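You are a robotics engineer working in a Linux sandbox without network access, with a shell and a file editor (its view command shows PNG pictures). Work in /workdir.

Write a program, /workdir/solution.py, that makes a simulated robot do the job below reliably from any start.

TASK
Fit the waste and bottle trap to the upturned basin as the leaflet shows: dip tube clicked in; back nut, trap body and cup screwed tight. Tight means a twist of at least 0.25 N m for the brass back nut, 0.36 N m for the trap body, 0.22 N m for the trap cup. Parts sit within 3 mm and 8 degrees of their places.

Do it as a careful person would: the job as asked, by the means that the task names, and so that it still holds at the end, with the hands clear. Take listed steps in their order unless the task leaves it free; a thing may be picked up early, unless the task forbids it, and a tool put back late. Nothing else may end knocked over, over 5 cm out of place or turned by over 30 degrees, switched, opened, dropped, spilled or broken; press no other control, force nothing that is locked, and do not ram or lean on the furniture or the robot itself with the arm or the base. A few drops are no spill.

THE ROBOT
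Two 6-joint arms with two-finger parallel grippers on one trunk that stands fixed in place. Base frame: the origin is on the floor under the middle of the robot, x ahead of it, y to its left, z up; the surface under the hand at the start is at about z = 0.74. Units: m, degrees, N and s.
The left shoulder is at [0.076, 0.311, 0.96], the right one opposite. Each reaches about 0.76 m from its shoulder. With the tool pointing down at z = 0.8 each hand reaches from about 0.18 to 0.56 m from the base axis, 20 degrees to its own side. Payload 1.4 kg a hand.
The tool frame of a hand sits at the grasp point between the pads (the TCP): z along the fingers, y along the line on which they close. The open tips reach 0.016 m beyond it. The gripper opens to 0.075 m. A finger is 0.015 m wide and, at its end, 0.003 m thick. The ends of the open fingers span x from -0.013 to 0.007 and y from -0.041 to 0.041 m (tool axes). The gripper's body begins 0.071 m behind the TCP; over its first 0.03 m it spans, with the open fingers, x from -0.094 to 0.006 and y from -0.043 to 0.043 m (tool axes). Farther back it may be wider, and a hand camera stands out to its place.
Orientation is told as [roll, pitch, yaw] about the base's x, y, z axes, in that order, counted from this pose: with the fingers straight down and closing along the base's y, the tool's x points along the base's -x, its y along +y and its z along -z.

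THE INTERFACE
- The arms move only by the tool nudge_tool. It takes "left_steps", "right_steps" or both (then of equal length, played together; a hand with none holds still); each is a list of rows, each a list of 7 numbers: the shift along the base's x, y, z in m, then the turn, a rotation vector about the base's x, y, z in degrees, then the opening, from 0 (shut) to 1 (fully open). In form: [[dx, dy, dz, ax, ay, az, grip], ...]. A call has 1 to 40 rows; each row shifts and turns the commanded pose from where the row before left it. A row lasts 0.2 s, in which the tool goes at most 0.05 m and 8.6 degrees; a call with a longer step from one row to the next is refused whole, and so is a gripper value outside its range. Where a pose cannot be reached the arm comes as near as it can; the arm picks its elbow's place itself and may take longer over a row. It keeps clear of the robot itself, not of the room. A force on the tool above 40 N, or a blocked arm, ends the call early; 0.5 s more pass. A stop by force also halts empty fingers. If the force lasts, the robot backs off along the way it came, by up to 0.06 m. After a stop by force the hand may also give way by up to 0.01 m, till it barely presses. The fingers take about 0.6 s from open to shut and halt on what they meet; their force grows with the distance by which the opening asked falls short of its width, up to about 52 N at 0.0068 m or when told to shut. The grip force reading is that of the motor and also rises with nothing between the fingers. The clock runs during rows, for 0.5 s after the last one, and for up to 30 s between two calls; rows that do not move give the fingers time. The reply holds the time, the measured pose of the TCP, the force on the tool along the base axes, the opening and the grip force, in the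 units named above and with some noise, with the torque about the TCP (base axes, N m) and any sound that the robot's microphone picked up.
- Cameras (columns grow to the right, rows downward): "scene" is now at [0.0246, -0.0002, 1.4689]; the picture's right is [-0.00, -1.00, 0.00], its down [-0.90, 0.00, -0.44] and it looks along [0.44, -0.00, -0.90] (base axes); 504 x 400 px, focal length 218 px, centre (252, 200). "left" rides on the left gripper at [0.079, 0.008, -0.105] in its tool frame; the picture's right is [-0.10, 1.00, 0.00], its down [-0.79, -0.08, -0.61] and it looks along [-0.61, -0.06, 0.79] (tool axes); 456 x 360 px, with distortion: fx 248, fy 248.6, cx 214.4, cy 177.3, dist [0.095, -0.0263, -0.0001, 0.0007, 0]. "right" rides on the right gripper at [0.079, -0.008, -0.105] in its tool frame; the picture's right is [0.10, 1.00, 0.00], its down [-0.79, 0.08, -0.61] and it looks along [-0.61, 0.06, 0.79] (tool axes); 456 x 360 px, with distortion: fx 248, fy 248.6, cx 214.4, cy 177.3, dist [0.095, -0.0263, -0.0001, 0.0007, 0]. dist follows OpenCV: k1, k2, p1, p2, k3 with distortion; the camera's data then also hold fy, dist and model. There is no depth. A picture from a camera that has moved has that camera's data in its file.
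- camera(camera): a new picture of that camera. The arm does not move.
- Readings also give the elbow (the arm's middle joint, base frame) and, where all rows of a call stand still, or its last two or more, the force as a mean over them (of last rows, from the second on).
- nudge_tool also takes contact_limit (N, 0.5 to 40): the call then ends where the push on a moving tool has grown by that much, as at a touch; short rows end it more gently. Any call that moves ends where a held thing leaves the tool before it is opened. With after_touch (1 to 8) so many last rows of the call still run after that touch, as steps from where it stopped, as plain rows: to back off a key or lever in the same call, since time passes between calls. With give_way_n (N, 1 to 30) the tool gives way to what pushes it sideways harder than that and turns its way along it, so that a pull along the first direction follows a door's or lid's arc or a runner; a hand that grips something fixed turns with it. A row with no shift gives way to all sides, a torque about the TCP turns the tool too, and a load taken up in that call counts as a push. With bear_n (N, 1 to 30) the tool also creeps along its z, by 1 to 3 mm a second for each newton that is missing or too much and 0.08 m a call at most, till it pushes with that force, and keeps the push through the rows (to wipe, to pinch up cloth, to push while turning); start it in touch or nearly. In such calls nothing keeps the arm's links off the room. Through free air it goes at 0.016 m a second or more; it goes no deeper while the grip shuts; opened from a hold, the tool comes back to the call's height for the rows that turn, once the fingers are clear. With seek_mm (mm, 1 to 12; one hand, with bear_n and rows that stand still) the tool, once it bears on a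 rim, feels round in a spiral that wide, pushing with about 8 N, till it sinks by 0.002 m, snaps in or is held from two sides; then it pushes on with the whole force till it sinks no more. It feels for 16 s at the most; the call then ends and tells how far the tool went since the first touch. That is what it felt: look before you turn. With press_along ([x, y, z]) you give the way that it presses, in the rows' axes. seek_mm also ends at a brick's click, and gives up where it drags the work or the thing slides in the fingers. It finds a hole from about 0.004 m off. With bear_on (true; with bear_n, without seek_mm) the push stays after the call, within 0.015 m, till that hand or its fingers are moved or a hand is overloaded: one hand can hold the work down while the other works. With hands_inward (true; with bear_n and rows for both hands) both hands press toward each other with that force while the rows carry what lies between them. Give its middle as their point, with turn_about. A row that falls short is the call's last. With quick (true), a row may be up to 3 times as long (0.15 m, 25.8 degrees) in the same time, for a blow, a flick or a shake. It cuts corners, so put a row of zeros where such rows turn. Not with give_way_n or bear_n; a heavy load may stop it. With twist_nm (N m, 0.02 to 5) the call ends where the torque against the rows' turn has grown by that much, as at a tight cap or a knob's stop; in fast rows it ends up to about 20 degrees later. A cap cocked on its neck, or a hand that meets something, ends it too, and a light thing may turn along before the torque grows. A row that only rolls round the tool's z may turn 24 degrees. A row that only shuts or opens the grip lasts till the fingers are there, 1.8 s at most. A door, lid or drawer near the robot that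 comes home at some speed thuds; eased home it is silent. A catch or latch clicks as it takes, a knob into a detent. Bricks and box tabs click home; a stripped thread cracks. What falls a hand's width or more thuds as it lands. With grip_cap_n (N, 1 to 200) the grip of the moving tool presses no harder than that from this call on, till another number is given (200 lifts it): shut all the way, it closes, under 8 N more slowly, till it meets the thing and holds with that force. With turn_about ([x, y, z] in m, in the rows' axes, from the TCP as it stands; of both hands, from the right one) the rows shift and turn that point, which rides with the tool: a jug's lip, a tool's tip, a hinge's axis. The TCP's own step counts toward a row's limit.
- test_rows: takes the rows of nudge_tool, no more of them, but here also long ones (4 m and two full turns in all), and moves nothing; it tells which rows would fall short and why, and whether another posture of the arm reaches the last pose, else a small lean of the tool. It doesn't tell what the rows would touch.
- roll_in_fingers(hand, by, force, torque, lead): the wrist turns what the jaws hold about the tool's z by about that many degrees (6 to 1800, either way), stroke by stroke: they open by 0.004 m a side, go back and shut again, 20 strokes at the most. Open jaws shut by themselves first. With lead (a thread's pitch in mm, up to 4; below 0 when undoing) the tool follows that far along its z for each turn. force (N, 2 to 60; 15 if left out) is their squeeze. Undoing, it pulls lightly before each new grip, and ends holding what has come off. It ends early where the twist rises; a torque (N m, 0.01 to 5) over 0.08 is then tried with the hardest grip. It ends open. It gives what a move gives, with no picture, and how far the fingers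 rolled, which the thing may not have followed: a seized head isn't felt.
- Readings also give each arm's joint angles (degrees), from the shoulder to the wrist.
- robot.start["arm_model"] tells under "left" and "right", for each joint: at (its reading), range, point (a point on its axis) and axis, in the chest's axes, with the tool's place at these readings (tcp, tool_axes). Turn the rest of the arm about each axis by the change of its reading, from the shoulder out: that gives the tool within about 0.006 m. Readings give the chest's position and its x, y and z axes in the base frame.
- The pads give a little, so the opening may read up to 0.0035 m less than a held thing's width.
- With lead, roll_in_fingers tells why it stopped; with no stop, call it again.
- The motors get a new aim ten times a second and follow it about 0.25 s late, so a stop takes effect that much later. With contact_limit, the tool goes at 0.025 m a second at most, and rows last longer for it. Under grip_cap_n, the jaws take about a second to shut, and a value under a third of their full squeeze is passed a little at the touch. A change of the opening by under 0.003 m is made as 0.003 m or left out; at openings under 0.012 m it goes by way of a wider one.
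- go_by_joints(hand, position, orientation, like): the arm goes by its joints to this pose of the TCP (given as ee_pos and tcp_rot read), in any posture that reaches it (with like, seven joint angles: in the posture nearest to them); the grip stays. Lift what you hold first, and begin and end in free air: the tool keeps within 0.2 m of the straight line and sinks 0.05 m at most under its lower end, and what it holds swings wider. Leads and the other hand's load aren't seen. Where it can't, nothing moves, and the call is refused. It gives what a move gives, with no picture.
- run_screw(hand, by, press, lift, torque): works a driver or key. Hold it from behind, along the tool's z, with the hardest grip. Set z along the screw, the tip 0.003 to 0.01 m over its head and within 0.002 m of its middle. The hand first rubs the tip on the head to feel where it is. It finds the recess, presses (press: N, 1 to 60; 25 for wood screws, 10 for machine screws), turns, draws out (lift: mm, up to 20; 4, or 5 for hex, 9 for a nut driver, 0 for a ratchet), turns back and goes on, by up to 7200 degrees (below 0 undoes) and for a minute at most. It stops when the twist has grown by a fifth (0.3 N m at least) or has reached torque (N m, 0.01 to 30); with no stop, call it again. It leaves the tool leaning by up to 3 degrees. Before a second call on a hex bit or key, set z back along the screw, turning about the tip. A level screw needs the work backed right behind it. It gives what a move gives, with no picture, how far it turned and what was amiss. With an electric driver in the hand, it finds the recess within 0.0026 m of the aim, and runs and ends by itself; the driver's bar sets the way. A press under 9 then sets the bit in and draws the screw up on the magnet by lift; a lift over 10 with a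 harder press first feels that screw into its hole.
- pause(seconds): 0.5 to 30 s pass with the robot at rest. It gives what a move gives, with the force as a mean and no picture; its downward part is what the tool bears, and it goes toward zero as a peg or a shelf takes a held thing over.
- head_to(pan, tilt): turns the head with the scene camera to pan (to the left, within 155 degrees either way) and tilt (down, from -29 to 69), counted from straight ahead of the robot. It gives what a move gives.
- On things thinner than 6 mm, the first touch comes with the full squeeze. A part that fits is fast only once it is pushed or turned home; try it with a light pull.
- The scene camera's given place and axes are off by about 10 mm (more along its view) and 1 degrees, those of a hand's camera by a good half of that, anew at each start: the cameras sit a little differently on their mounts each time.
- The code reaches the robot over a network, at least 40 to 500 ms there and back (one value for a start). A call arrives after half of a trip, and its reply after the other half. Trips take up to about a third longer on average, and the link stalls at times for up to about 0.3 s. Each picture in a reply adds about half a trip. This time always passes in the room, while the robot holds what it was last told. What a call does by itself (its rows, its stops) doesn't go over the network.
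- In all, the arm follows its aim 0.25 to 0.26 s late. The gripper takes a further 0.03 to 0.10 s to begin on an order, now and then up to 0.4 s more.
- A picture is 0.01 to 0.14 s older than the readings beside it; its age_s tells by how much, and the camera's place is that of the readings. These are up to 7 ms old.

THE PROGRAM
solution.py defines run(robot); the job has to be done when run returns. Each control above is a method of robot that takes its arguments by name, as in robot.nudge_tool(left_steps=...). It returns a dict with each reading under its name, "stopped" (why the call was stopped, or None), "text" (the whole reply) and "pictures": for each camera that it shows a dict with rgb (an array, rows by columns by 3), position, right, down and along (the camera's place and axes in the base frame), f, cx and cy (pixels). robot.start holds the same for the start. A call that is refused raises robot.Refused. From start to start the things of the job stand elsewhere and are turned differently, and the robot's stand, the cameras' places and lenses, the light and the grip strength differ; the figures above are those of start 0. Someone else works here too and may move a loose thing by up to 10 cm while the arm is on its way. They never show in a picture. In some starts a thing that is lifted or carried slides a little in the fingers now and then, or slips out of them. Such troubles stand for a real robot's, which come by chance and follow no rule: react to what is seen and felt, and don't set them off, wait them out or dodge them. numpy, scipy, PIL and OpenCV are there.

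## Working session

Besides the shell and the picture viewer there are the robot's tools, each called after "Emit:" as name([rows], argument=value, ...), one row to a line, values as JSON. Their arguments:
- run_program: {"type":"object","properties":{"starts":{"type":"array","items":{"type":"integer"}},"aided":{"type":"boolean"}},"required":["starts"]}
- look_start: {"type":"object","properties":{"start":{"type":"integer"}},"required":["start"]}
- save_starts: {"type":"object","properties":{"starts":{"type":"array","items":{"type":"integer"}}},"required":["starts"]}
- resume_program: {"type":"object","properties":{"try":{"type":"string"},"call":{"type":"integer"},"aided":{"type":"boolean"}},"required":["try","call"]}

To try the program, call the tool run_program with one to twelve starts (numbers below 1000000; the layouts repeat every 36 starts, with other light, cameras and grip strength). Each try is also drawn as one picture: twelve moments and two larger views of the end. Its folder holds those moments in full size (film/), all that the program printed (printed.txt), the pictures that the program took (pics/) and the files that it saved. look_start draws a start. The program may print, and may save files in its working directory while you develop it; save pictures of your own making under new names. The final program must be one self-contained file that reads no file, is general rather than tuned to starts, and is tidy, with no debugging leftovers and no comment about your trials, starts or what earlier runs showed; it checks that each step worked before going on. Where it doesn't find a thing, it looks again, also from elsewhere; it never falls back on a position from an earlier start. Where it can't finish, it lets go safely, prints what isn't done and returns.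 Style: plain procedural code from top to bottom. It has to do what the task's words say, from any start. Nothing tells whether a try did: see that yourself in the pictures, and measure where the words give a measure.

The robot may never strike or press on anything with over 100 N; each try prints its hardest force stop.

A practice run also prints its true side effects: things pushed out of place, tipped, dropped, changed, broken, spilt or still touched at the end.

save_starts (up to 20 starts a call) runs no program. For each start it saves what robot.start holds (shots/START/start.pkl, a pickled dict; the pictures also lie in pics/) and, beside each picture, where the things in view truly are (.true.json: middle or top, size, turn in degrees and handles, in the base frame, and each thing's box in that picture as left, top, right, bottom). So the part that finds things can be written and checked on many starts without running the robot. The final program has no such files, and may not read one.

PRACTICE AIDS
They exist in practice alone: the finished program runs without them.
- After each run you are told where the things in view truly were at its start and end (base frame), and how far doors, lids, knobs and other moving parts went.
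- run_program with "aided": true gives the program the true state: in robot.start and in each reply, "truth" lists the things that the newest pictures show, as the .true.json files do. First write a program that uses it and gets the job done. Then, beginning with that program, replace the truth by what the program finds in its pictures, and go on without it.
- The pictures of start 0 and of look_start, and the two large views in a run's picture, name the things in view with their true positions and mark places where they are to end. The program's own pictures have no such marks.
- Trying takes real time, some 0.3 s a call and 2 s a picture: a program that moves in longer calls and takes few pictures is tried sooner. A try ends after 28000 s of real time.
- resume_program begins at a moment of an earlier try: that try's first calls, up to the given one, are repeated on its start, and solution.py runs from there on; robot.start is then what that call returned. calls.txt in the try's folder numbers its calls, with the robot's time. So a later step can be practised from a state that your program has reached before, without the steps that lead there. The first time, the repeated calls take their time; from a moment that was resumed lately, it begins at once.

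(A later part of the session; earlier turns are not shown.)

```bash
cd /workdir; sed -n 62,182p src/s2_vision.py
```

```text
    """Rims and side lines of a solid that face the eye: points, tangents, outward directions (zero on creases)."""
    P, edges = s['P'], []
    side = np.roll(P, -1, 0) - P
    face = unit(np.c_[side[:, 1], -side[:, 0]])
    for i, (r, z) in enumerate(P):
        n = int(2 * np.pi * r / 0.003)
        if n:
            a = (np.arange(n) + 0.5) * 2 * np.pi / n
            x = np.c_[r * np.cos(a), r * np.sin(a), np.full(n, z)]
            if s['hexagon'] and r > HEX_FROM:
                x[:, :2] *= hex_stretch(a)[:, None]
                a = np.round(a / (np.pi / 3)) * np.pi / 3
            n0, n1 = [np.c_[f[0] * np.cos(a), f[0] * np.sin(a), np.full(n, f[1])] for f in (face[i - 1], face[i])]
            seen0, seen1 = (n0 * (eye - x)).sum(1) > 0, (n1 * (eye - x)).sum(1) > 0
            convex = face[i - 1, 0] * face[i, 1] > face[i - 1, 1] * face[i, 0]
            keep = (seen0 ^ seen1) & convex if i in s['smooth'] else seen0 | seen1 if convex else seen0 & seen1
            outward = (n0 + n1) * (seen0 ^ seen1)[:, None]
            edges.append((x[keep], np.c_[-np.sin(a), np.cos(a), 0 * a][keep], outward[keep]))
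        n = int(np.linalg.norm(side[i]) / 0.003 + 0.5)
        if n and face[i, 0] > 0.05 and not s['hexagon']:
            cos = (face[i, 0] * r + face[i, 1] * (z - eye[2])) / (face[i, 0] * np.hypot(*eye[:2]) + 1e-9)
            along = P[i] + (np.arange(n)[:, None] + 0.5) / n * side[i]
            for sign in (-1, 1) if abs(cos) < 1 else ():
                a = np.arctan2(eye[1], eye[0]) + sign * np.arccos(cos)
                plane = np.array([[np.cos(a), np.sin(a), 0], UP])
                edges.append((along @ plane, np.tile(unit(side[i]) @ plane, (n, 1)), np.tile(face[i] @ plane, (n, 1))))
    return [np.concatenate(v) for v in zip(*edges)]


def outline(shape, c, A, eye, others=()):
    """The edges of a shape that neither it nor the other shapes hide from the eye."""
    edges = []
    for s in shape:
        B, origin = A @ s['axes'], c + A @ s['origin']
        X, T, O = solid_edges(s, (eye - origin) @ B)
        edges.append((X * s['oval'] @ B.T + origin, T * s['oval'] @ B.T, O @ B.T))
    X, T, O = [np.concatenate(v) for v in zip(*edges)]
    steps = np.r_[np.arange(0.0005, 0.02, 0.001), np.arange(0.02, 0.09, 0.002)]
    sight = X[:, None] + unit(eye - X)[:, None] * steps[:, None]
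    seen = np.all([distance(*thing, sight).min(1) > -0.0003 for thing in [(shape, c, A), *others]], 0)
    return X[seen], T[seen], O[seen]


# ---------------------------------------------------------------- pictures

def edge_maps(image):
    gx, gy = [cv2.Sobel(image, cv2.CV_32F, *d, scale=1 / 8).reshape(*image.shape[:2], -1) for d in ((1, 0), (0, 1))]
    xx, yy, xy = (gx * gx).mean(2), (gy * gy).mean(2), (gx * gy).mean(2)
    return dict(gx=gx, gy=gy, flow=np.dstack([xx - yy, 2 * xy]) / (xx + yy + 4)[..., None])


def make_view(picture):
    rgb = picture['rgb'].astype(np.float32)
    tint = np.log(cv2.GaussianBlur(rgb, (0, 0), 1.0) + 4)
    return dict(edge_maps(cv2.GaussianBlur(np.sqrt(rgb + 8) * 16, (0, 0), 0.8)), grey=rgb.mean(2),
                linear=cv2.GaussianBlur((rgb / 255) ** 2.2, (0, 0), 0.5),
                warm=tint[..., 0] - tint[..., 1], cool=tint[..., 2] - tint[..., 1], light=tint.mean(2),
                eye=np.array(picture['position'], float),
                axes=Rotation.from_matrix([picture['right'], picture['down'], picture['along']]).as_matrix(),
                f=np.array([picture['f'], picture.get('fy', picture['f'])]),
                centre=np.array([picture['cx'], picture['cy']]), k=np.array(picture.get('dist', [0, 0]))[:2],
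                free=np.pad(np.ones(np.subtract(rgb.shape[:2], 6), np.float32), 3))


def project(view, X):
    v = (X - view['eye']) @ view['axes'].T
    u = v[..., :2] / v[..., 2:].clip(0.005)
    r2 = (u * u).sum(-1, keepdims=True).clip(0, 2.5)
    return u * (1 + view['k'][0] * r2 + view['k'][1] * r2 * r2) * view['f'] + view['centre']


def ray(view, px):
    u = bent = (np.asarray(px, float) - view['centre']) / view['f']
    for _ in range(6):
        r2 = (u * u).sum(-1, keepdims=True)
        u = bent / (1 + view['k'][0] * r2 + view['k'][1] * r2 * r2)
    return unit(np.concatenate([u, np.ones_like(u[..., :1])], -1) @ view['axes'])


def on_level(view, px, z):
    d = ray(view, px)
    return view['eye'] + d * (z - view['eye'][2]) / d[..., 2:]


def sample(image, px, how=cv2.INTER_LINEAR):
    flat = px.reshape(-1, 2).astype(np.float32)
    grid = np.pad(flat, ((0, 1024 - len(flat) % 1024), (0, 0))).reshape(-1, 1024, 2)
    values = cv2.remap(image, grid, None, how).reshape((-1,) + image.shape[2:])
    return values[:len(flat)].reshape(px.shape[:-1] + image.shape[2:])


def flatten(view, X, T, O):
    """Edge points in the picture, with their outward normals."""
    px = project(view, X)
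    n = unit(project(view, X + T * 1e-4) - px)[..., ::-1] * [1, -1]
    inward = ((project(view, X + O * 1e-4) - px) * n).sum(-1, keepdims=True) < 0
    return px, np.where(inward, -n, n)


def find_edges(view, px, n, reach):
    """How far along its normal each point is from an edge in the picture, and how sure that is."""
    steps = np.arange(-reach - 0.5, reach + 0.51, 0.5)
    gx, gy = [sample(view[g], px[:, None] + steps[:, None] * n[:, None], cv2.INTER_CUBIC) for g in ('gx', 'gy')]
    nx, ny = n[:, 0, None, None], n[:, 1, None, None]
    along, across = [np.sqrt((g ** 2).mean(2)) for g in (gx * nx + gy * ny, gy * nx - gx * ny)]
    peak = (along[:, 1:-1] >= along[:, :-2]) & (along[:, 1:-1] > along[:, 2:])
    power = (along - 1.2 * across)[:, 1:-1].clip(0) * peak
    row, best = np.arange(len(px)), (np.sqrt(power) * np.exp(-0.5 * (steps[1:-1] / reach) ** 2)).argmax(1)
    sure = power[row, best] ** 2 / (power[row, best] ** 2 + 4) * (sample(view['free'], px) > 0.99)
    return middle_of_blur(view, px, n, steps[best + 1]), sure


def middle_of_blur(view, px, n, off):
    """Where exactly the edges lie. Blur is even on both sides of an edge only in linear light."""
    steps = off[:, None] + np.arange(-2, 2.01, 0.25)
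    rise = np.diff(sample(view['linear'], px[:, None] + steps[..., None] * n[:, None], cv2.INTER_CUBIC), axis=1)
    steps = steps[:, 1:] - 0.125
    way = unit((rise * np.exp(-((steps - off[:, None]) / 1.7) ** 2)[..., None]).sum(1))
    power = (rise * way[:, None]).sum(2).clip(1e-6) ** 2
    for _ in range(3):
        weight = power * np.exp(-((steps - off[:, None]) / 1.7) ** 2)
```

```bash
cd /workdir; cat src/s3_room.py; cat src/devtools.py; cat mk.sh sm.sh lg.sh
```

```text
# ---------------------------------------------------------------- room for the arm

CELL = 0.004
GRID = np.stack(np.meshgrid(np.arange(0.1, 0.86, CELL), np.arange(-0.86, 0.86, CELL), [TABLE], indexing='ij'), -1)[:, :, 0]
BLADE = [(16, -6, 7, 3), (12, -8, 7, 3), (8, -12, 7, 3.5), (0, -19, 7, 4.5), (-8, -24, 7, 5.5), (-16, -29, 7, 6.5),
         (-30, -38, 8, 11), (-44, -50, 9, 15), (-58, -62, 10, 18)]  # a finger in mm: z, from x, to x, thickness
BALLS = ([(x, y, z, 14) for x in (-80, -56, -32, -8) for y in (-32, -11, 11, 32) for z in (-85, -100)]
         + [(-44, 0, -125, 42), (-44, 0, -166, 42), (40, 0, -118, 18), (76, 8, -120, 22), (76, -8, -120, 22)])
HULL = np.array([(0, 0, 0, 20), (71, 0, -120, 24), (-44, 0, -60, 68), (-44, 0, -166, 54), (-44, 30, -90, 34),
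                 (-44, -30, -90, 34)]) / 1000
BOARD = np.array([0.125, 0.092])  # half its length and width
ROW, RAIL = 0.046, 0.011  # a row of washers from the board's middle, a rail from its row's middle


def finger_points(opening):
    """Points on the fingers: x, y, z, radius."""
    return np.array([(x, side * (opening * 500 + y), z, 0) for z, x0, x1, thickness in BLADE
                     for x in np.linspace(x0, x1, 4) for y in (0, thickness) for side in (1, -1)]) / 1000


def hand_points(opening):
    """The fingers' points, and balls that fill the gripper and its camera."""
    return np.vstack([finger_points(opening), np.array(BALLS) / 1000])


def part_points(name, c, A):
    """Small balls on a part's outside."""
    a = np.arange(8) * np.pi / 4
    rims = [s['origin'] + np.c_[r * np.cos(a), r * np.sin(a), 0 * a + z] @ s['axes'].T for s in SHAPE[name]
            for r in [s['P'][:, 0].max()] for z in np.linspace(s['P'][:, 1].min(), s['P'][:, 1].max(), 3)]
    X = c + np.concatenate(rims) @ A.T
    return np.c_[X, np.full(len(X), 0.002)]


def load_points(hand):
    """The hand as it is now, with what it holds."""
    points = hand_points(width(hand))
    if hand in S['held']:
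        key, c, A = S['held'][hand]
        points = np.vstack([points, part_points(kind(key), c, A)])
    return points


def in_room(points, p, R):
    return p[..., None, :] + points[:, :3] @ np.swapaxes(R, -1, -2)


def on_grid(values, X):
    i, j = [((X[..., k] - GRID[0, 0, k]) / CELL + 0.5).astype(int).clip(0, GRID.shape[k] - 1) for k in (0, 1)]
    return values[i, j]


def gap_to_ground(X):
    """Distance from the table, the washer board and its rails."""
    c, A = S['board']
    along, across, height = np.moveaxis(abs((X - c) @ A), -1, 0)
    board = np.maximum(np.maximum(along - BOARD[0], across - BOARD[1]), height - 0.006)
    rails = np.maximum(np.maximum(along - BOARD[0], abs(abs(across - ROW) - RAIL) - 0.0028), height - 0.014)
    return np.minimum(X[..., 2] - TABLE, np.minimum(board, rails))


def gap_to_things(X, skip=()):
    """Distance from the known parts and from everything else that stands on the table."""
    gap = np.min([np.hypot(on_grid(away, X), (X[..., 2] - top).clip(0)) for away, top in S['clutter']], 0)
    for key, (c, A) in S['things'].items():
        near = apart(X, c) < (0.24 if key == 'basin' else 0.18)
        if key not in skip and near.any():
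            gap[near] = np.minimum(gap[near], distance(SHAPE[kind(key)], c, A, X[near]))
    return gap


def room(hand, qs, points, skip=()):
    """Clearance of the given points of the hand, and of the forearm, in each posture."""
    X = in_room(points, *true_pose(hand, qs))
    elbow, wrist, _ = arm_points(hand, qs + joint_error(qs, S['errors'][hand]))
    forearm = np.stack([elbow + (wrist - elbow) * u for u in (0.4, 0.6, 0.8, 1)], -2)
    X, radii = np.concatenate([X, forearm], -2), np.r_[points[:, 3], [0.04] * 4]
    return (gap_to_things(X, skip) - radii).min(-1), (gap_to_ground(X) - radii).min(-1)


def clear_of_trunk(hand, q):
    """Whether the hand stays off the plate that carries the arms, and off its own arm's foot."""
    X = in_room(HULL, *forward(hand, q))
    plate = np.stack([X[..., 0] - 0.166, abs(X[..., 1]) - 0.432, abs(X[..., 2] - 0.84) - 0.0185], -1)
    gap = np.minimum(np.linalg.norm(plate.clip(0), axis=-1), apart(X, SHOULDER[hand]) - 0.065) - HULL[:, 3]
    return (gap.min(-1) > 0.009) & (-SIDE[hand] * q[..., 0] < np.radians(75))


def ease(hand, p, R):
    """Degrees of joint travel in hand at a pose; below zero where it cannot be taken."""
    q = solve(hand, p, R)
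    return np.where(clear_of_trunk(hand, q), margin(q), np.minimum(margin(q), -1))


def way_to(hand, q1):
    """Postures that lead to q1, with the shoulder raised as far as it takes to clear everything."""
    q0, points, best = joints(hand), load_points(hand), (-np.inf, None)
    for raised in np.radians([0, 6, 12, 20, 30, 42, 56]):
        over = [np.r_[q[0], max(q[1] - raised, min(q[1], -0.6)), q[2:]] for q in (q0, q1)]
        corners = [q0, *over, q1]
        legs = [np.linspace(a, b, int(np.degrees(abs(b - a).max()) / 2) + 2) for a, b in zip(corners, corners[1:])]
        qs = np.vstack(legs)
        gaps = np.minimum(*room(hand, qs, points))
        gone = np.degrees(np.r_[0, np.cumsum(abs(np.diff(qs, axis=0)).max(1))])
        need = np.minimum(0.03, np.minimum(gaps[0] + gone * 0.001, gaps[-1] + (gone[-1] - gone) * 0.001) - 0.002)
        score = min((gaps - need).min(), 0) - 0.002 * (~clear_of_trunk(hand, qs)).sum() - raised * 1e-4
        if score > best[0]:
            best = score, np.vstack([np.vstack([leg[3::3], leg[-1:]]) for leg in legs])
        if score > -0.001:
            break
    say('   way score %.3f' % best[0]) if best[0] < -0.005 else None  # dev
    return best[1]


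def travel(hand, q):
    """Swing an arm to a posture, once the other one is out of the way."""
    for other in S['out'] - {hand}:
        park(other)
    S['out'].add(hand)
    for _ in range(2):
        if follow(hand, way_to(hand, q)) or not S['reply']['stopped']:
            return
    raise RuntimeError(f'the {hand} arm is held up')


def move_to(hand, p, R):
    travel(hand, solve(hand, p, R))


def park(hand):
    follow(hand, way_to(hand, np.radians([65 * SIDE[hand], -10, 100, 80, 90, 0])))
    S['out'].discard(hand)


def look_at(hand, target, reach, side=0, slant=0):
    """A picture of a place from about that far, that many degrees round it and that far off the vertical."""
    gaze = unit(np.array([-0.25, 0.45, 0.93] if hand in S['held'] else [-0.37, 0, 0.93]))
    turns, tilts, reaches = combine(np.arange(-90, 91, 15), np.arange(-30, 56, 5), [reach, reach + 0.04])
    R = tilted(bearing(hand, target) + turns, tilts)
    eye = target - reaches[:, None] * (R @ gaze)
    p = eye - R @ S['mount'][hand][0]
    free, gaps = ease(hand, p, R), np.minimum(*room(hand, solve(hand, p, R), load_points(hand)))
    sight = target + (eye - target)[:, None] * np.linspace(0.2, 0.8, 7)[:, None]
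    hidden = distance(SHAPE['basin'], *S['things']['basin'], sight).min(1) < 0.02
    cost = (abs(lean_of(R @ gaze) - slant) + 0.3 * abs(turns - side) + 200 * (reaches - reach) + 30 * hidden
            + 3 * (8 - free).clip(0) + 2000 * (0.035 - gaps).clip(0))
    cost[(free < 2) | (gaps < 0.01)] = np.inf
    if np.isinf(cost.min()):
        return None
    move_to(hand, p[cost.argmin()], R[cost.argmin()])
    return look(hand)
import pickle,os,time
np.set_printoptions(precision=4,suppress=True,linewidth=170)
DEV=dict(n=0,calls=0,quiet=False,truth=[])
SH={'upturned steel basin':'basin','brass back nut':'nut','grey overflow collar':'collar','trap body':'body','grey dip tube':'tube','trap cup':'cup','white plastic washer':'white','small red washer':'red','blue sealing ring':'blue','thick rubber washer':'rubber','washer board':'board'}
def say(*a):
    if DEV['quiet']=='print': print(*a)
    elif not DEV['quiet']:
        with open('log.txt','a') as f: print(*a,file=f)
def mm(v): return '['+' '.join('%.1f'%x for x in np.ravel(v)*1e3)+']'
STD=('stops so far','t:','left_','right_','chest','head pan','left joints','right joints')
def note(r):
    if DEV.get('dump'):
        with open('replies.pkl','ab') as f: pickle.dump(({h:(S['sent'][h],joints(h),r[h+'_contact_force'],r[h+'_wrist_torque']) for h in SIDE},r['stopped']),f)
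    DEV['calls']+=1; x=' | '.join(l for l in r['text'].split('\n') if l and not l.startswith(STD))
    if x not in('','done','ok'): say('   !! c%d'%DEV['calls'],x.replace('; the commanded pose is now the measured one','').replace('the torque grew by the amount asked','twist')[:200])
def keep_picture(view,reply):
    DEV['n']+=1; DEV['calls']+=1; view['n']=DEV['n']; h=view.get('hand','scene')
    if 'truth' in reply: DEV['truth']=reply['truth']
    pickle.dump(dict(pic=reply['pictures'][h],truth=reply.get('truth'),tag='',hand=h,q=view.get('q'),width=width(h) if h in SIDE else 0,state={k:S.get(k) for k in('mount','errors','things','held','board','axis','fitted')}),open('v%03d.pkl'%DEV['n'],'wb'))
def show_fit(view,name,fit):
    if DEV['quiet']: return
    with open('fits.pkl','ab') as f: pickle.dump((view['n'],name,fit['c'],fit['A'],fit['match'],*fit['dbg']),f)
def tr(name,near=None):
    c=[t for t in DEV['truth'] if SH.get(t['name'])==name]
    if near is not None: c.sort(key=lambda t:np.linalg.norm(np.array(t['centre'])-near))
    return c[0] if c else None
def true_rel(name,z):
    b=tr('basin')
    if b is None: return ''
    t=tr(name,np.r_[b['centre'][:2],z])
    return '' if t is None else '{%s t%d y%d}'%(' '.join('%.0f'%x for x in (np.array(t['centre'])-np.array(b['centre'])*[1,1,0])*1e3),t['tilt'],t['yaw'])
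def checkpoint(tag):
    say('== %s call %d t%.0f'%(tag,DEV['calls'],S['reply']['t'])); pickle.dump(({k:v for k,v in S.items() if k!='robot'},dict(DEV)),open('state_%d.pkl'%DEV['calls'],'wb'))
def restore(robot,run,call):
    import glob
    s,d=pickle.load(open(sorted(glob.glob('/workdir/runs/%s*/state_%d.pkl'%(run,call)))[-1],'rb')); S.update(s,robot=robot); S.setdefault('sent',{h:forward(h,q) for h,q in S.get('aim',{}).items()}); DEV.update(d,n=0)
def load_view(run,n):
    import glob
    d=pickle.load(open(sorted(glob.glob('/workdir/runs/%s*/v%03d.pkl'%(run,n)))[-1],'rb')); S.update({k:v for k,v in d['state'].items() if v is not None}); DEV['truth']=d['truth'] or []
    v=dict(make_view(d['pic']),n=n,rgb=d['pic']['rgb'])
    return v if d['hand']=='scene' else mask_hand(placed(dict(v,hand=d['hand'],q=d['q'])),d['width'])
def true_off(key):
    name=kind(key)
    if key not in S['things']: return ''
    c,A=S['things'][key]; m=middle_of(name,c,A)+A[:,0]*dict(collar=0.0115,body=0.0145).get(name,0); t=tr(name,m)
    return '' if t is None else '{off %s y%d/%d}'%(' '.join('%.0f'%x for x in (m-t['centre'])*1e3),t['yaw'],yaw_of(A[:,2 if is_lying(A) else 0]))
def spy(hand,tag,name=None):
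    if not DEV['truth'] or not DEV.get('spy'): return
    look(hand); name=name or kind(S['held'][hand][0]); z=held_pose(hand)[0][2] if hand in S['held'] else 0.87
    say('    spy',DEV['n'],tag,true_rel(name,z),'foot %.1f'%(z*1e3))
def dump(name,x):
    if not DEV['quiet']:
        with open(name+'.pkl','ab') as f: pickle.dump(x,f)
def undump(run,name):
    import glob
    out=[]
    for fn in sorted(glob.glob('/workdir/runs/%s*/%s.pkl'%(run,name))):
        with open(fn,'rb') as f:
            while True:
                try: out.append(pickle.load(f))
                except EOFError: break
    return out
#!/bin/bash
# mk.sh RUN CALL  -> dev build resuming from that checkpoint ; mk.sh -> from the start
cd /workdir
cat > dev/t4.py <<EOT
def run(robot):
    import traceback
    try:
        if '$1': restore(robot,'$1',${2:-0})
        else: begin(robot); survey()
        DEV.update(spy=${SPY:-True},offs=${OFFS:-False},attempt=${3:-0})
        for key in SEAT:
            if key not in S['fitted']: checkpoint(key); fit_part(key)
        checkpoint('end')
        for hand in sorted(S['out']): park(hand)
    except Exception as e:
        say('EXC',repr(e),*[f'{f.name}:{f.lineno}' for f in traceback.extract_tb(e.__traceback__)[1:]])
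EOT
python3 build.py dev/t4.py
#!/bin/bash
# sm.sh N : one summary per last N runs
for R in $(ls -d /workdir/runs/* | tail -${1:-1}); do echo "$(basename $R): $(grep -E '^==|TROUBLE|^EXC|seated.*False' $R/log.txt | grep -v '== retry' | sed -E 's/== (first |second )?([a-z]+) call ([0-9]+) t.*/\2@\3/; s/ TROUBLE (the )?(.*)/<\2>/; s/ seated.*False.*/<unseated>/' | uniq -c | sed -E 's/^ +1 //; s/^ +([0-9]+) /\1x/' | tr '\n' ' ' | cut -c1-${2:-520})"; done
#!/bin/bash
# lg.sh [run-prefix] [exclude-regex] [lines] [width]
R=$(ls -d /workdir/runs/${1:-}* | tail -1); grep -Ev "${2:-^zzz}" $R/log.txt | sed 's/| basin \[371. -24.\] -90.0//; s/approached as far as the arm can//; s/the force on the tool changed by as much as was asked.*/touch/; s/np.float64//g' | cut -c1-${4:-150} | head -${3:-50}; tail -1 $R/calls.txt | cut -c1-100; tail -3 $R/printed.txt | cut -c1-200
```

```bash
cd /workdir; cat src/s4_find.py
```

```text
# ---------------------------------------------------------------- finding things

WASTE_TOP = 0.872
RAIL_TOP = 0.754
ON_BOARD = {'first rubber': (0.09, -ROW), 'white': (0, -ROW), 'second rubber': (-0.09, -ROW), 'red': (0.05, ROW),
            'blue': (-0.05, ROW)}
LOOSE = ('collar', 'nut', 'body', 'tube', 'cup')
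HEIGHT = dict(rubber=0.006, white=0.003, red=0.003, blue=0.004, collar=0.02, nut=0.011, body=0.07, tube=0.08, cup=0.048)
SYMMETRY = dict.fromkeys(HEIGHT, 0) | dict(collar=360, nut=60, body=360)  # degrees after which a part looks the same
AXIS_HEIGHT, DROOP = dict(body=0.0294, tube=0.016, cup=0.03), dict(body=-12.5, tube=0, cup=0)  # of parts on their side


def overview(tilt=55):
    """A picture of the whole table from the head, with the arms out of the way."""
    for hand in sorted(S['out']):
        park(hand)
    S['reply'] = S['robot'].head_to(pan=0, tilt=tilt)
    note(S['reply'])  # dev
    reply = S['robot'].camera(camera='scene')
    view = make_view(reply['pictures']['scene'])
    keep_picture(view, reply)  # dev
    S['head'] = read_table(dict(view, eye=view['eye'] + S['head shift']))


def board_shadow(view):
    (c, A), covered = S['board'], np.zeros(view['grey'].shape, np.uint8)
    corners = c + np.array([(1, 1), (1, -1), (-1, -1), (-1, 1)]) * (BOARD + 0.004) @ A[:, :2].T + UP * 0.006
    rim = np.linspace(corners, np.roll(corners, 1, 0), 12).reshape(-1, 3)
    rim = rim[(rim - view['eye']) @ view['axes'][2] > 0.03]
    if len(rim) > 2:
        cv2.fillConvexPoly(covered, cv2.convexHull(np.round(project(view, rim)).astype(np.int32)), 1)
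    return covered


def read_table(view):
    """Adds to a view what differs from the table's green, and where neither the basin nor the board covers it."""
    rows, columns = np.indices(view['grey'].shape)
    X = on_level(view, np.dstack([columns, rows]), TABLE)
    area = (abs(X[..., 0] - 0.45) < 0.3) & (abs(X[..., 1]) < 0.8) & (view['free'] > 0)
    bare = np.ones_like(area)
    if 'basin' in S['things']:
        sight_lines = X[..., None, :] + (view['eye'] - X)[..., None, :] * np.linspace(0.02, 0.7, 12)[:, None]
        bare = (distance(SHAPE['basin'], *S['things']['basin'], sight_lines).min(-1) > 0.008) & (board_shadow(view) == 0)
    return dict(view, off=off_table(view, area), bare=bare)


def from_above(values, height=0.0):
    """A map of the head's picture, laid out on the grid of the table."""
    return sample(values.astype(np.float32), project(S['head'], GRID + UP * height))


def ring_mean(values, inner, outer):
    r = np.hypot(*np.mgrid[-40:41, -40:41]) * CELL
    kernel = ((r >= inner) & (r <= outer)).astype(np.float32)
    return cv2.filter2D(values, -1, kernel / kernel.sum())


def wooden():
    tan = S['head']['warm'] - S['head']['cool']
    return from_above((tan - np.median(tan[S['head']['off'] < 0.5]) > 0.2) & (S['head']['off'] > 2), 0.008)


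def find_basin():
    steel, green = from_above(S['head']['off'] > 0.9, 0.02) * (1 - wooden()), from_above(S['head']['off'] < 0.9)
    score = (ring_mean(steel, 0, 0.115) + ring_mean(green, 0.14, 0.16)) * (abs(GRID[..., 0] - 0.48) < 0.24)
    say('basin', mm(GRID.reshape(-1, 3)[score.argmax()]), '%.2f' % score.max())  # dev
    return at_height(GRID.reshape(-1, 3)[score.argmax()], WASTE_TOP) if score.max() > 1.1 else None


def find_board():
    """The washer board's middle and axes, either way round."""
    boards, wood = [], cv2.morphologyEx((wooden() > 0.5).astype(np.uint8), cv2.MORPH_CLOSE, np.ones((5, 5)))
    for contour in cv2.findContours(wood, cv2.RETR_EXTERNAL, cv2.CHAIN_APPROX_NONE)[0]:
        box = cv2.boxPoints(cv2.minAreaRect(contour))[:, ::-1] * CELL + GRID[0, 0, :2]
        short, long = sorted([box[1] - box[0], box[2] - box[1]], key=np.linalg.norm)
        sizes = np.array([np.linalg.norm(long), np.linalg.norm(short), cv2.contourArea(contour) * CELL ** 2])
        wrong = abs(sizes / [*2 * BOARD, 4 * BOARD.prod()] - 1).sum()
        boards.append((wrong, np.r_[box.mean(0), TABLE], yawed(yaw_of(long))))
    wrong, *board = min(boards, key=lambda b: b[0], default=(1, None))
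    say('board', mm(board[0]), '%.0f %.2f' % (yaw_of(board[1][:, 0]), wrong)) if wrong < 1 else None  # dev
    return board if wrong < 0.5 else None


def find_basin_and_board():
    basin, board = find_basin(), find_board()
    if basin is None or board is None:
        return False
    (middle, A), head = board, S['head']
    grey_rings = ring_mean(from_above(head['cool'] - head['warm'] + head['light'], 0.015), 0.022, 0.031)
    if on_grid(grey_rings, middle + A[:, 1] * ROW) > on_grid(grey_rings, middle - A[:, 1] * ROW):
        A = A @ yawed(180)
    S['board'] = middle, A
    S['things'].update(basin=(basin, np.eye(3)), waste=(basin, np.eye(3)))
    for key, place in ON_BOARD.items():
        S['things'][key] = at_height(middle + A[:, :2] @ place, RAIL_TOP), np.eye(3)
    return True


def follow_board():
    """Whether the head sees the board elsewhere than it was; the washers on it have then gone with it."""
    (c0, A0), (c, A) = S['board'], find_board() or S['board']
    Y = yawed(wrap(2 * yaw_of(A0.T @ A[:, 0])) / 2)
    moved = apart(c, c0) > 0.025 or abs(yaw_of(Y[:, 0])) > 8
    if moved:
        move_board(c - c0, Y)
    return moved


def unexplained():
    """The pixels of the head's picture that show something other than the table, the board and the known parts."""
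    head, known = S['head'], board_shadow(S['head'])
    for key, (c, A) in S['things'].items():
        known |= shadow(head, SHAPE[kind(key)], c, A)
    return (head['off'] > 1) & (cv2.dilate(known, np.ones((7, 7))) == 0)


def map_clutter():
    """Note where the table is not free. Things at its back may be as tall as the leaflets."""
    green = from_above(S['head']['off'] < 1) > 0.5
    green = cv2.morphologyEx(green.astype(np.uint8), cv2.MORPH_OPEN, np.ones((5, 5)))
    table = np.zeros_like(green)
    cv2.fillConvexPoly(table, cv2.convexHull(cv2.findNonZero(green)), 1)
    table = np.maximum.accumulate(cv2.erode(table, np.ones((7, 7))), 0)
    taken = cv2.morphologyEx((from_above(unexplained()) > 0.5) * table, cv2.MORPH_OPEN, np.ones((3, 3)))
    count, blobs = cv2.connectedComponents(taken)
    large = (np.bincount(blobs.ravel(), minlength=count) * CELL ** 2 > 0.025)[blobs] * taken
    small, big, tall, S['edge'] = [cv2.distanceTransform(1 - cells, cv2.DIST_L2, 5) * CELL
                                   for cells in (taken, large, large * (GRID[..., 0] > 0.58), 1 - table)]
    S['clutter'] = [(small, TABLE + 0.06), (big, 0.875), (tall, 1.01)]


def likely_places():
    """Places where the head sees something small that is not yet known, the likeliest first."""
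    taken = from_above(unexplained(), 0.012)
    score = np.minimum(ring_mean(taken, 0, 0.032), 0.6) - 0.8 * ring_mean(taken, 0.055, 0.075) + 0.1 * ring_mean(taken, 0, 0.04)
    score *= np.where(S['clutter'][1][0] > 0, 1, 0.5) * (S['edge'] > 0)
    score *= (np.minimum(*[apart(GRID, shoulder) for shoulder in SHOULDER.values()]) < 0.78) & (abs(GRID[..., 1]) < 0.7)
    places = []
    while score.max() > 0.1 and len(places) < 12:
        places.append(GRID.reshape(-1, 3)[score.argmax()] + UP * 0.012)
        say('  likely', mm(places[-1][:2]), '%.2f' % score.max()) if DEV['quiet'] else None  # dev
        score[apart(GRID, places[-1]) < 0.055] = 0
    return places


def nearer_hands(p):
    return sorted(SIDE, key=lambda hand: apart(p, SHOULDER[hand]))


def lying_at(name, middle, yaw, side=1):
    """The pose of a long part on its side. side: 1 with the trap body's outlet to the left of its axis, else -1."""
    z = yawed(yaw)[:, 0]
    x = np.cross(UP, z) * side
    A = turn(z * side * np.radians(DROOP[name])) @ np.c_[x, np.cross(z, x), z]
    return at_height(middle, TABLE + AXIS_HEIGHT[name]) - z * HEIGHT[name] / 2, A


def laid_flat(name, c, A):
    """The resting pose on the table that is nearest to this one."""
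    if is_lying(A):
        return lying_at(name, middle_of(name, c, A), yaw_of(A[:, 2]), -1 if A[2, 1] < 0 else 1)
    return at_height(c, TABLE), yawed(yaw_of(A[:, 0]))


def ways_to_rest(name, place, fallen=False):
    """Poses in which a part may lie on the table or the board: as it is laid out, or also as it may fall."""
    yaws, sides = range(0, SYMMETRY[name] or 1, 20), (1, -1) if fallen and name == 'body' else (1,)
    upright = [(at_height(place, level_at(place)), yawed(yaw)) for yaw in yaws]
    if name not in DROOP or name == 'cup' and not fallen:
        return upright
    lying = [lying_at(name, place, yaw, side) for yaw in range(0, 180 if name == 'tube' else 360, 15) for side in sides]
    return lying + upright * fallen


def ways_to_hang(key):
    """Poses in which a part may have stuck on the waste."""
    name = kind(key)
    leans = [np.eye(3)] + [turn(np.radians(lean) * v) for lean in (12, 26) for v in yawed(np.arange(0, 360, 60))[..., 0]]
    return [(on_axis(z), B @ yawed(yaw)) for z in (SEAT[key] + 0.003, TOP[key] - 0.008)
            for B in leans[:7 if SYMMETRY[name] else None] for yaw in range(0, SYMMETRY[name] or 1, 30)]


def is_perched(c, A):
    """Whether a part lies otherwise than flat on the table or the board."""
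    return 10 < lean_of(A[:, 2]) < 70 or apart(c, S['things']['basin'][0]) < 0.115


def middle_of(name, c, A):
    return c + A[..., 2] * HEIGHT[name] / 2


def is_lying(A):
    return lean_of(A[:, 2]) > 45


def colour_fits(view, name, fit):
    """Whether the pixels that a fit covers have the part's colour."""
    core = (shadow(view, fit['shape'], fit['c'], fit['A']) > 0) & (view['free'] > 0)
    if core.sum() < 30:
        return False
    around = (cv2.dilate(core.astype(np.uint8), np.ones((15, 15))) > core) & (view['free'] > 0)
    tan, light = [np.median(v[core]) - np.median(v[around]) for v in (view['warm'] - view['cool'], view['light'])]
    fit['dbg2'] = tan, light  # dev
    return dict(nut=tan > 0.3, rubber=light < -0.1, white=light > 0.1, blue=tan < -0.2, red=True).get(name, tan < 0.3)


def believable(view, name, fit):
    return fit['match'] > 0.3 and fit['agreement'] > 0.55 and fit['seen'] > 25 and colour_fits(view, name, fit)


def level_at(place):
    """The height at which a thing rests there: on the table, or on the rails of the board."""
    c, A = S['board']
    return RAIL_TOP if (abs((place - c) @ A)[:2] < BOARD).all() else TABLE


def note_place(view, key, fit):
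    """Take a fit as the place of a resting part, and learn about the arm from it."""
    name, c, A = kind(key), fit['c'], fit['A']
    label, match = f'{key} {S["visit"]}', fit['match'] + 0.15 * (name != 'nut')
    if is_perched(c, A):
        S['things'][key] = c, A
    elif is_lying(A):
        middle = learn(view, label, middle_of(name, c, A), TABLE + AXIS_HEIGHT[name], match)
        A = placed(view)['R'] @ view['R'].T @ A
        S['things'][key] = laid_flat(name, middle - A[:, 2] * HEIGHT[name] / 2, A)
    else:
        c = learn(view, label, c, level_at(c), match, A[:, 2])
        S['things'][key] = c, yawed(yaw_of(placed(view)['R'] @ view['R'].T @ A[:, 0]))
    say('  seen', view['n'], key, '%.2f %.2f' % (fit['match'], fit['agreement']), 'raw z %.1f lean %.1f' % (fit['c'][2] * 1e3, lean_of(fit['A'][:, 2])), mm(c), true_off(key))  # dev


def move_board(shift, Y=np.eye(3), but=None):
    middle, axes = S['board']
    for key, (c, A) in S['things'].items():
        if key in ON_BOARD and key != but and level_at(c) == RAIL_TOP:
            S['things'][key] = middle + shift + Y @ (c - middle), Y @ A
    S['board'] = middle + shift, Y @ axes


def sight(view, key, span):
    """Find a resting part again, near its last place and about as it was turned."""
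    name, (c, A) = kind(key), S['things'][key]
    view = read_table(view) if name in LOOSE else view
    middle, turns = middle_of(name, c, A), (0, -15, 15) if SYMMETRY[name] or is_lying(A) else (0,)
    fit = locate(view, name, [helix(c, A, middle, degrees, 0) for degrees in turns], span, (0.015, 4), stack())
    if not believable(view, name, fit):
        say('  NOT seen', view['n'], key, '%.2f %.2f' % (fit['match'], fit['agreement']), fit.get('dbg2'), true_off(key))  # dev
        return False
    note_place(view, key, fit)
    shift = at_height(S['things'][key][0] - c, 0)
    if key in ON_BOARD and level_at(c) == RAIL_TOP and np.linalg.norm(shift) < 0.03:
        move_board(shift, but=key)
    return True


def recognise(view, choices, span):
    """Which of these parts, each with its possible poses, is in the picture. Notes where it is."""
    found, table = [], read_table(view)
    for key, poses in choices.items():
        name = kind(key)
        seen = table if name in LOOSE else view
        fit = locate(seen, name, poses, span, (0.02, 6), stack(), (0.93, 1, 1.07))
        middle = middle_of(name, fit['c'], fit['A'])
        known = any(np.linalg.norm((middle - middle_of(kind(k), *S['things'][k])) * [1, 1, 3]) < 0.03
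                    for k in S['things'] if kind(k) in HEIGHT and (k not in S['fitted'] or kind(k) == name))
        if believable(seen, name, fit) and not known and fit['match'] > 0.42 * is_perched(fit['c'], fit['A']):
            found.append((fit['match'] + fit['agreement'], key, fit))
    say('  nothing', view['n'], 'at', mm(poses[0][0]), '%.2f %.2f' % (fit['match'], fit['agreement']), known, fit.get('dbg2')) if not found else None  # dev
    if found:
        note_place(view, *max(found, key=lambda f: f[0])[1:])
    return bool(found)


def view_of(place, reach):
    for hand in nearer_hands(place):
        view = look_at(hand, place, reach)
        if view:
            return view


def on_axis(z):
    """The point of the waste's axis at this height, allowing for how high the waste was last seen to be."""
    return S['things']['waste'][0] + UP * np.asarray(z - WASTE_TOP)[..., None]


def stack(but=None):
    """The shapes of the waste and of what is fitted on it."""
    return [(SHAPE[kind(key)], *S['things'][key]) for key in ['waste', *S['fitted']] if key != but]


def set_axis(c):
    """The waste is here, and with it the basin and all that is fitted."""
    shift = c - S['things']['waste'][0]
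    for key in ['basin', 'waste', *S['fitted']]:
        S['things'][key] = S['things'][key][0] + shift, S['things'][key][1]


def note_axis(view, point, level, match, normal=None):
    """Take a sighting of a point on the waste's axis."""
    expected = at_height(S['things']['waste'][0], level)
    if np.linalg.norm(np.cross(unit(point - view['eye']), expected - view['eye'])) > 0.012 and S['surveyed']:
        S['touched'] += 1
    set_axis(learn(view, f'waste {S["touched"]}', point, level, match, normal) + UP * (WASTE_TOP - level))


def sight_waste(view, span):
    fit = find_bore(view, S['things']['waste'][0], span)
    found = fit['match'] > 0.45 and abs(fit['c'][2] - WASTE_TOP) < 0.035
    if found:
        note_axis(view, fit['c'], WASTE_TOP, fit['match'])
    say('  waste', view['n'], view['hand'], '%.2f' % fit['match'], mm(S['things']['waste'][0]), 'b %.2f' % S['errors'][view['hand']][12]) if not DEV.get('screwing') or fit['match'] < 0.8 else None  # dev
    return found


def survey():
    """Find everything, and learn how far each arm is from where it reads to be."""
    for tilt in (55, 48, 62):
        overview(tilt)
        if find_basin_and_board():
            break
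    else:
        raise RuntimeError('the basin and the washer board were not found')
    map_clutter()
    places, from_head, seen = likely_places(), S['things']['waste'][0], 0
    for hand in SIDE:
        for reach, side, slant in ((0.22, 0, 25), (0.15, 60, 45), (0.15, -60, 45), (0.14, 0, 50)):
            view = look_at(hand, S['things']['waste'][0], reach, side, slant)
            seen += bool(view and sight_waste(view, 0.06 if reach > 0.2 else 0.03))
    if seen < 2:
        raise RuntimeError('the waste was not found')
    S['surveyed'] = True
    shift = S['head shift'] = at_height(S['things']['waste'][0] - from_head, 0)
    S['head']['eye'] = S['head']['eye'] + shift
    move_board(shift)
    for place in places[:len(LOOSE) + 1]:
        missing = [key for key in LOOSE if key not in S['things']]
        view = missing and view_of(place + shift, 0.22)
        if view:
            recognise(view, {key: ways_to_rest(key, place + shift) for key in missing}, 0.04)
    for key in LOOSE:
        if key not in S['things']:
            find_again(key, None)
    map_clutter()
```

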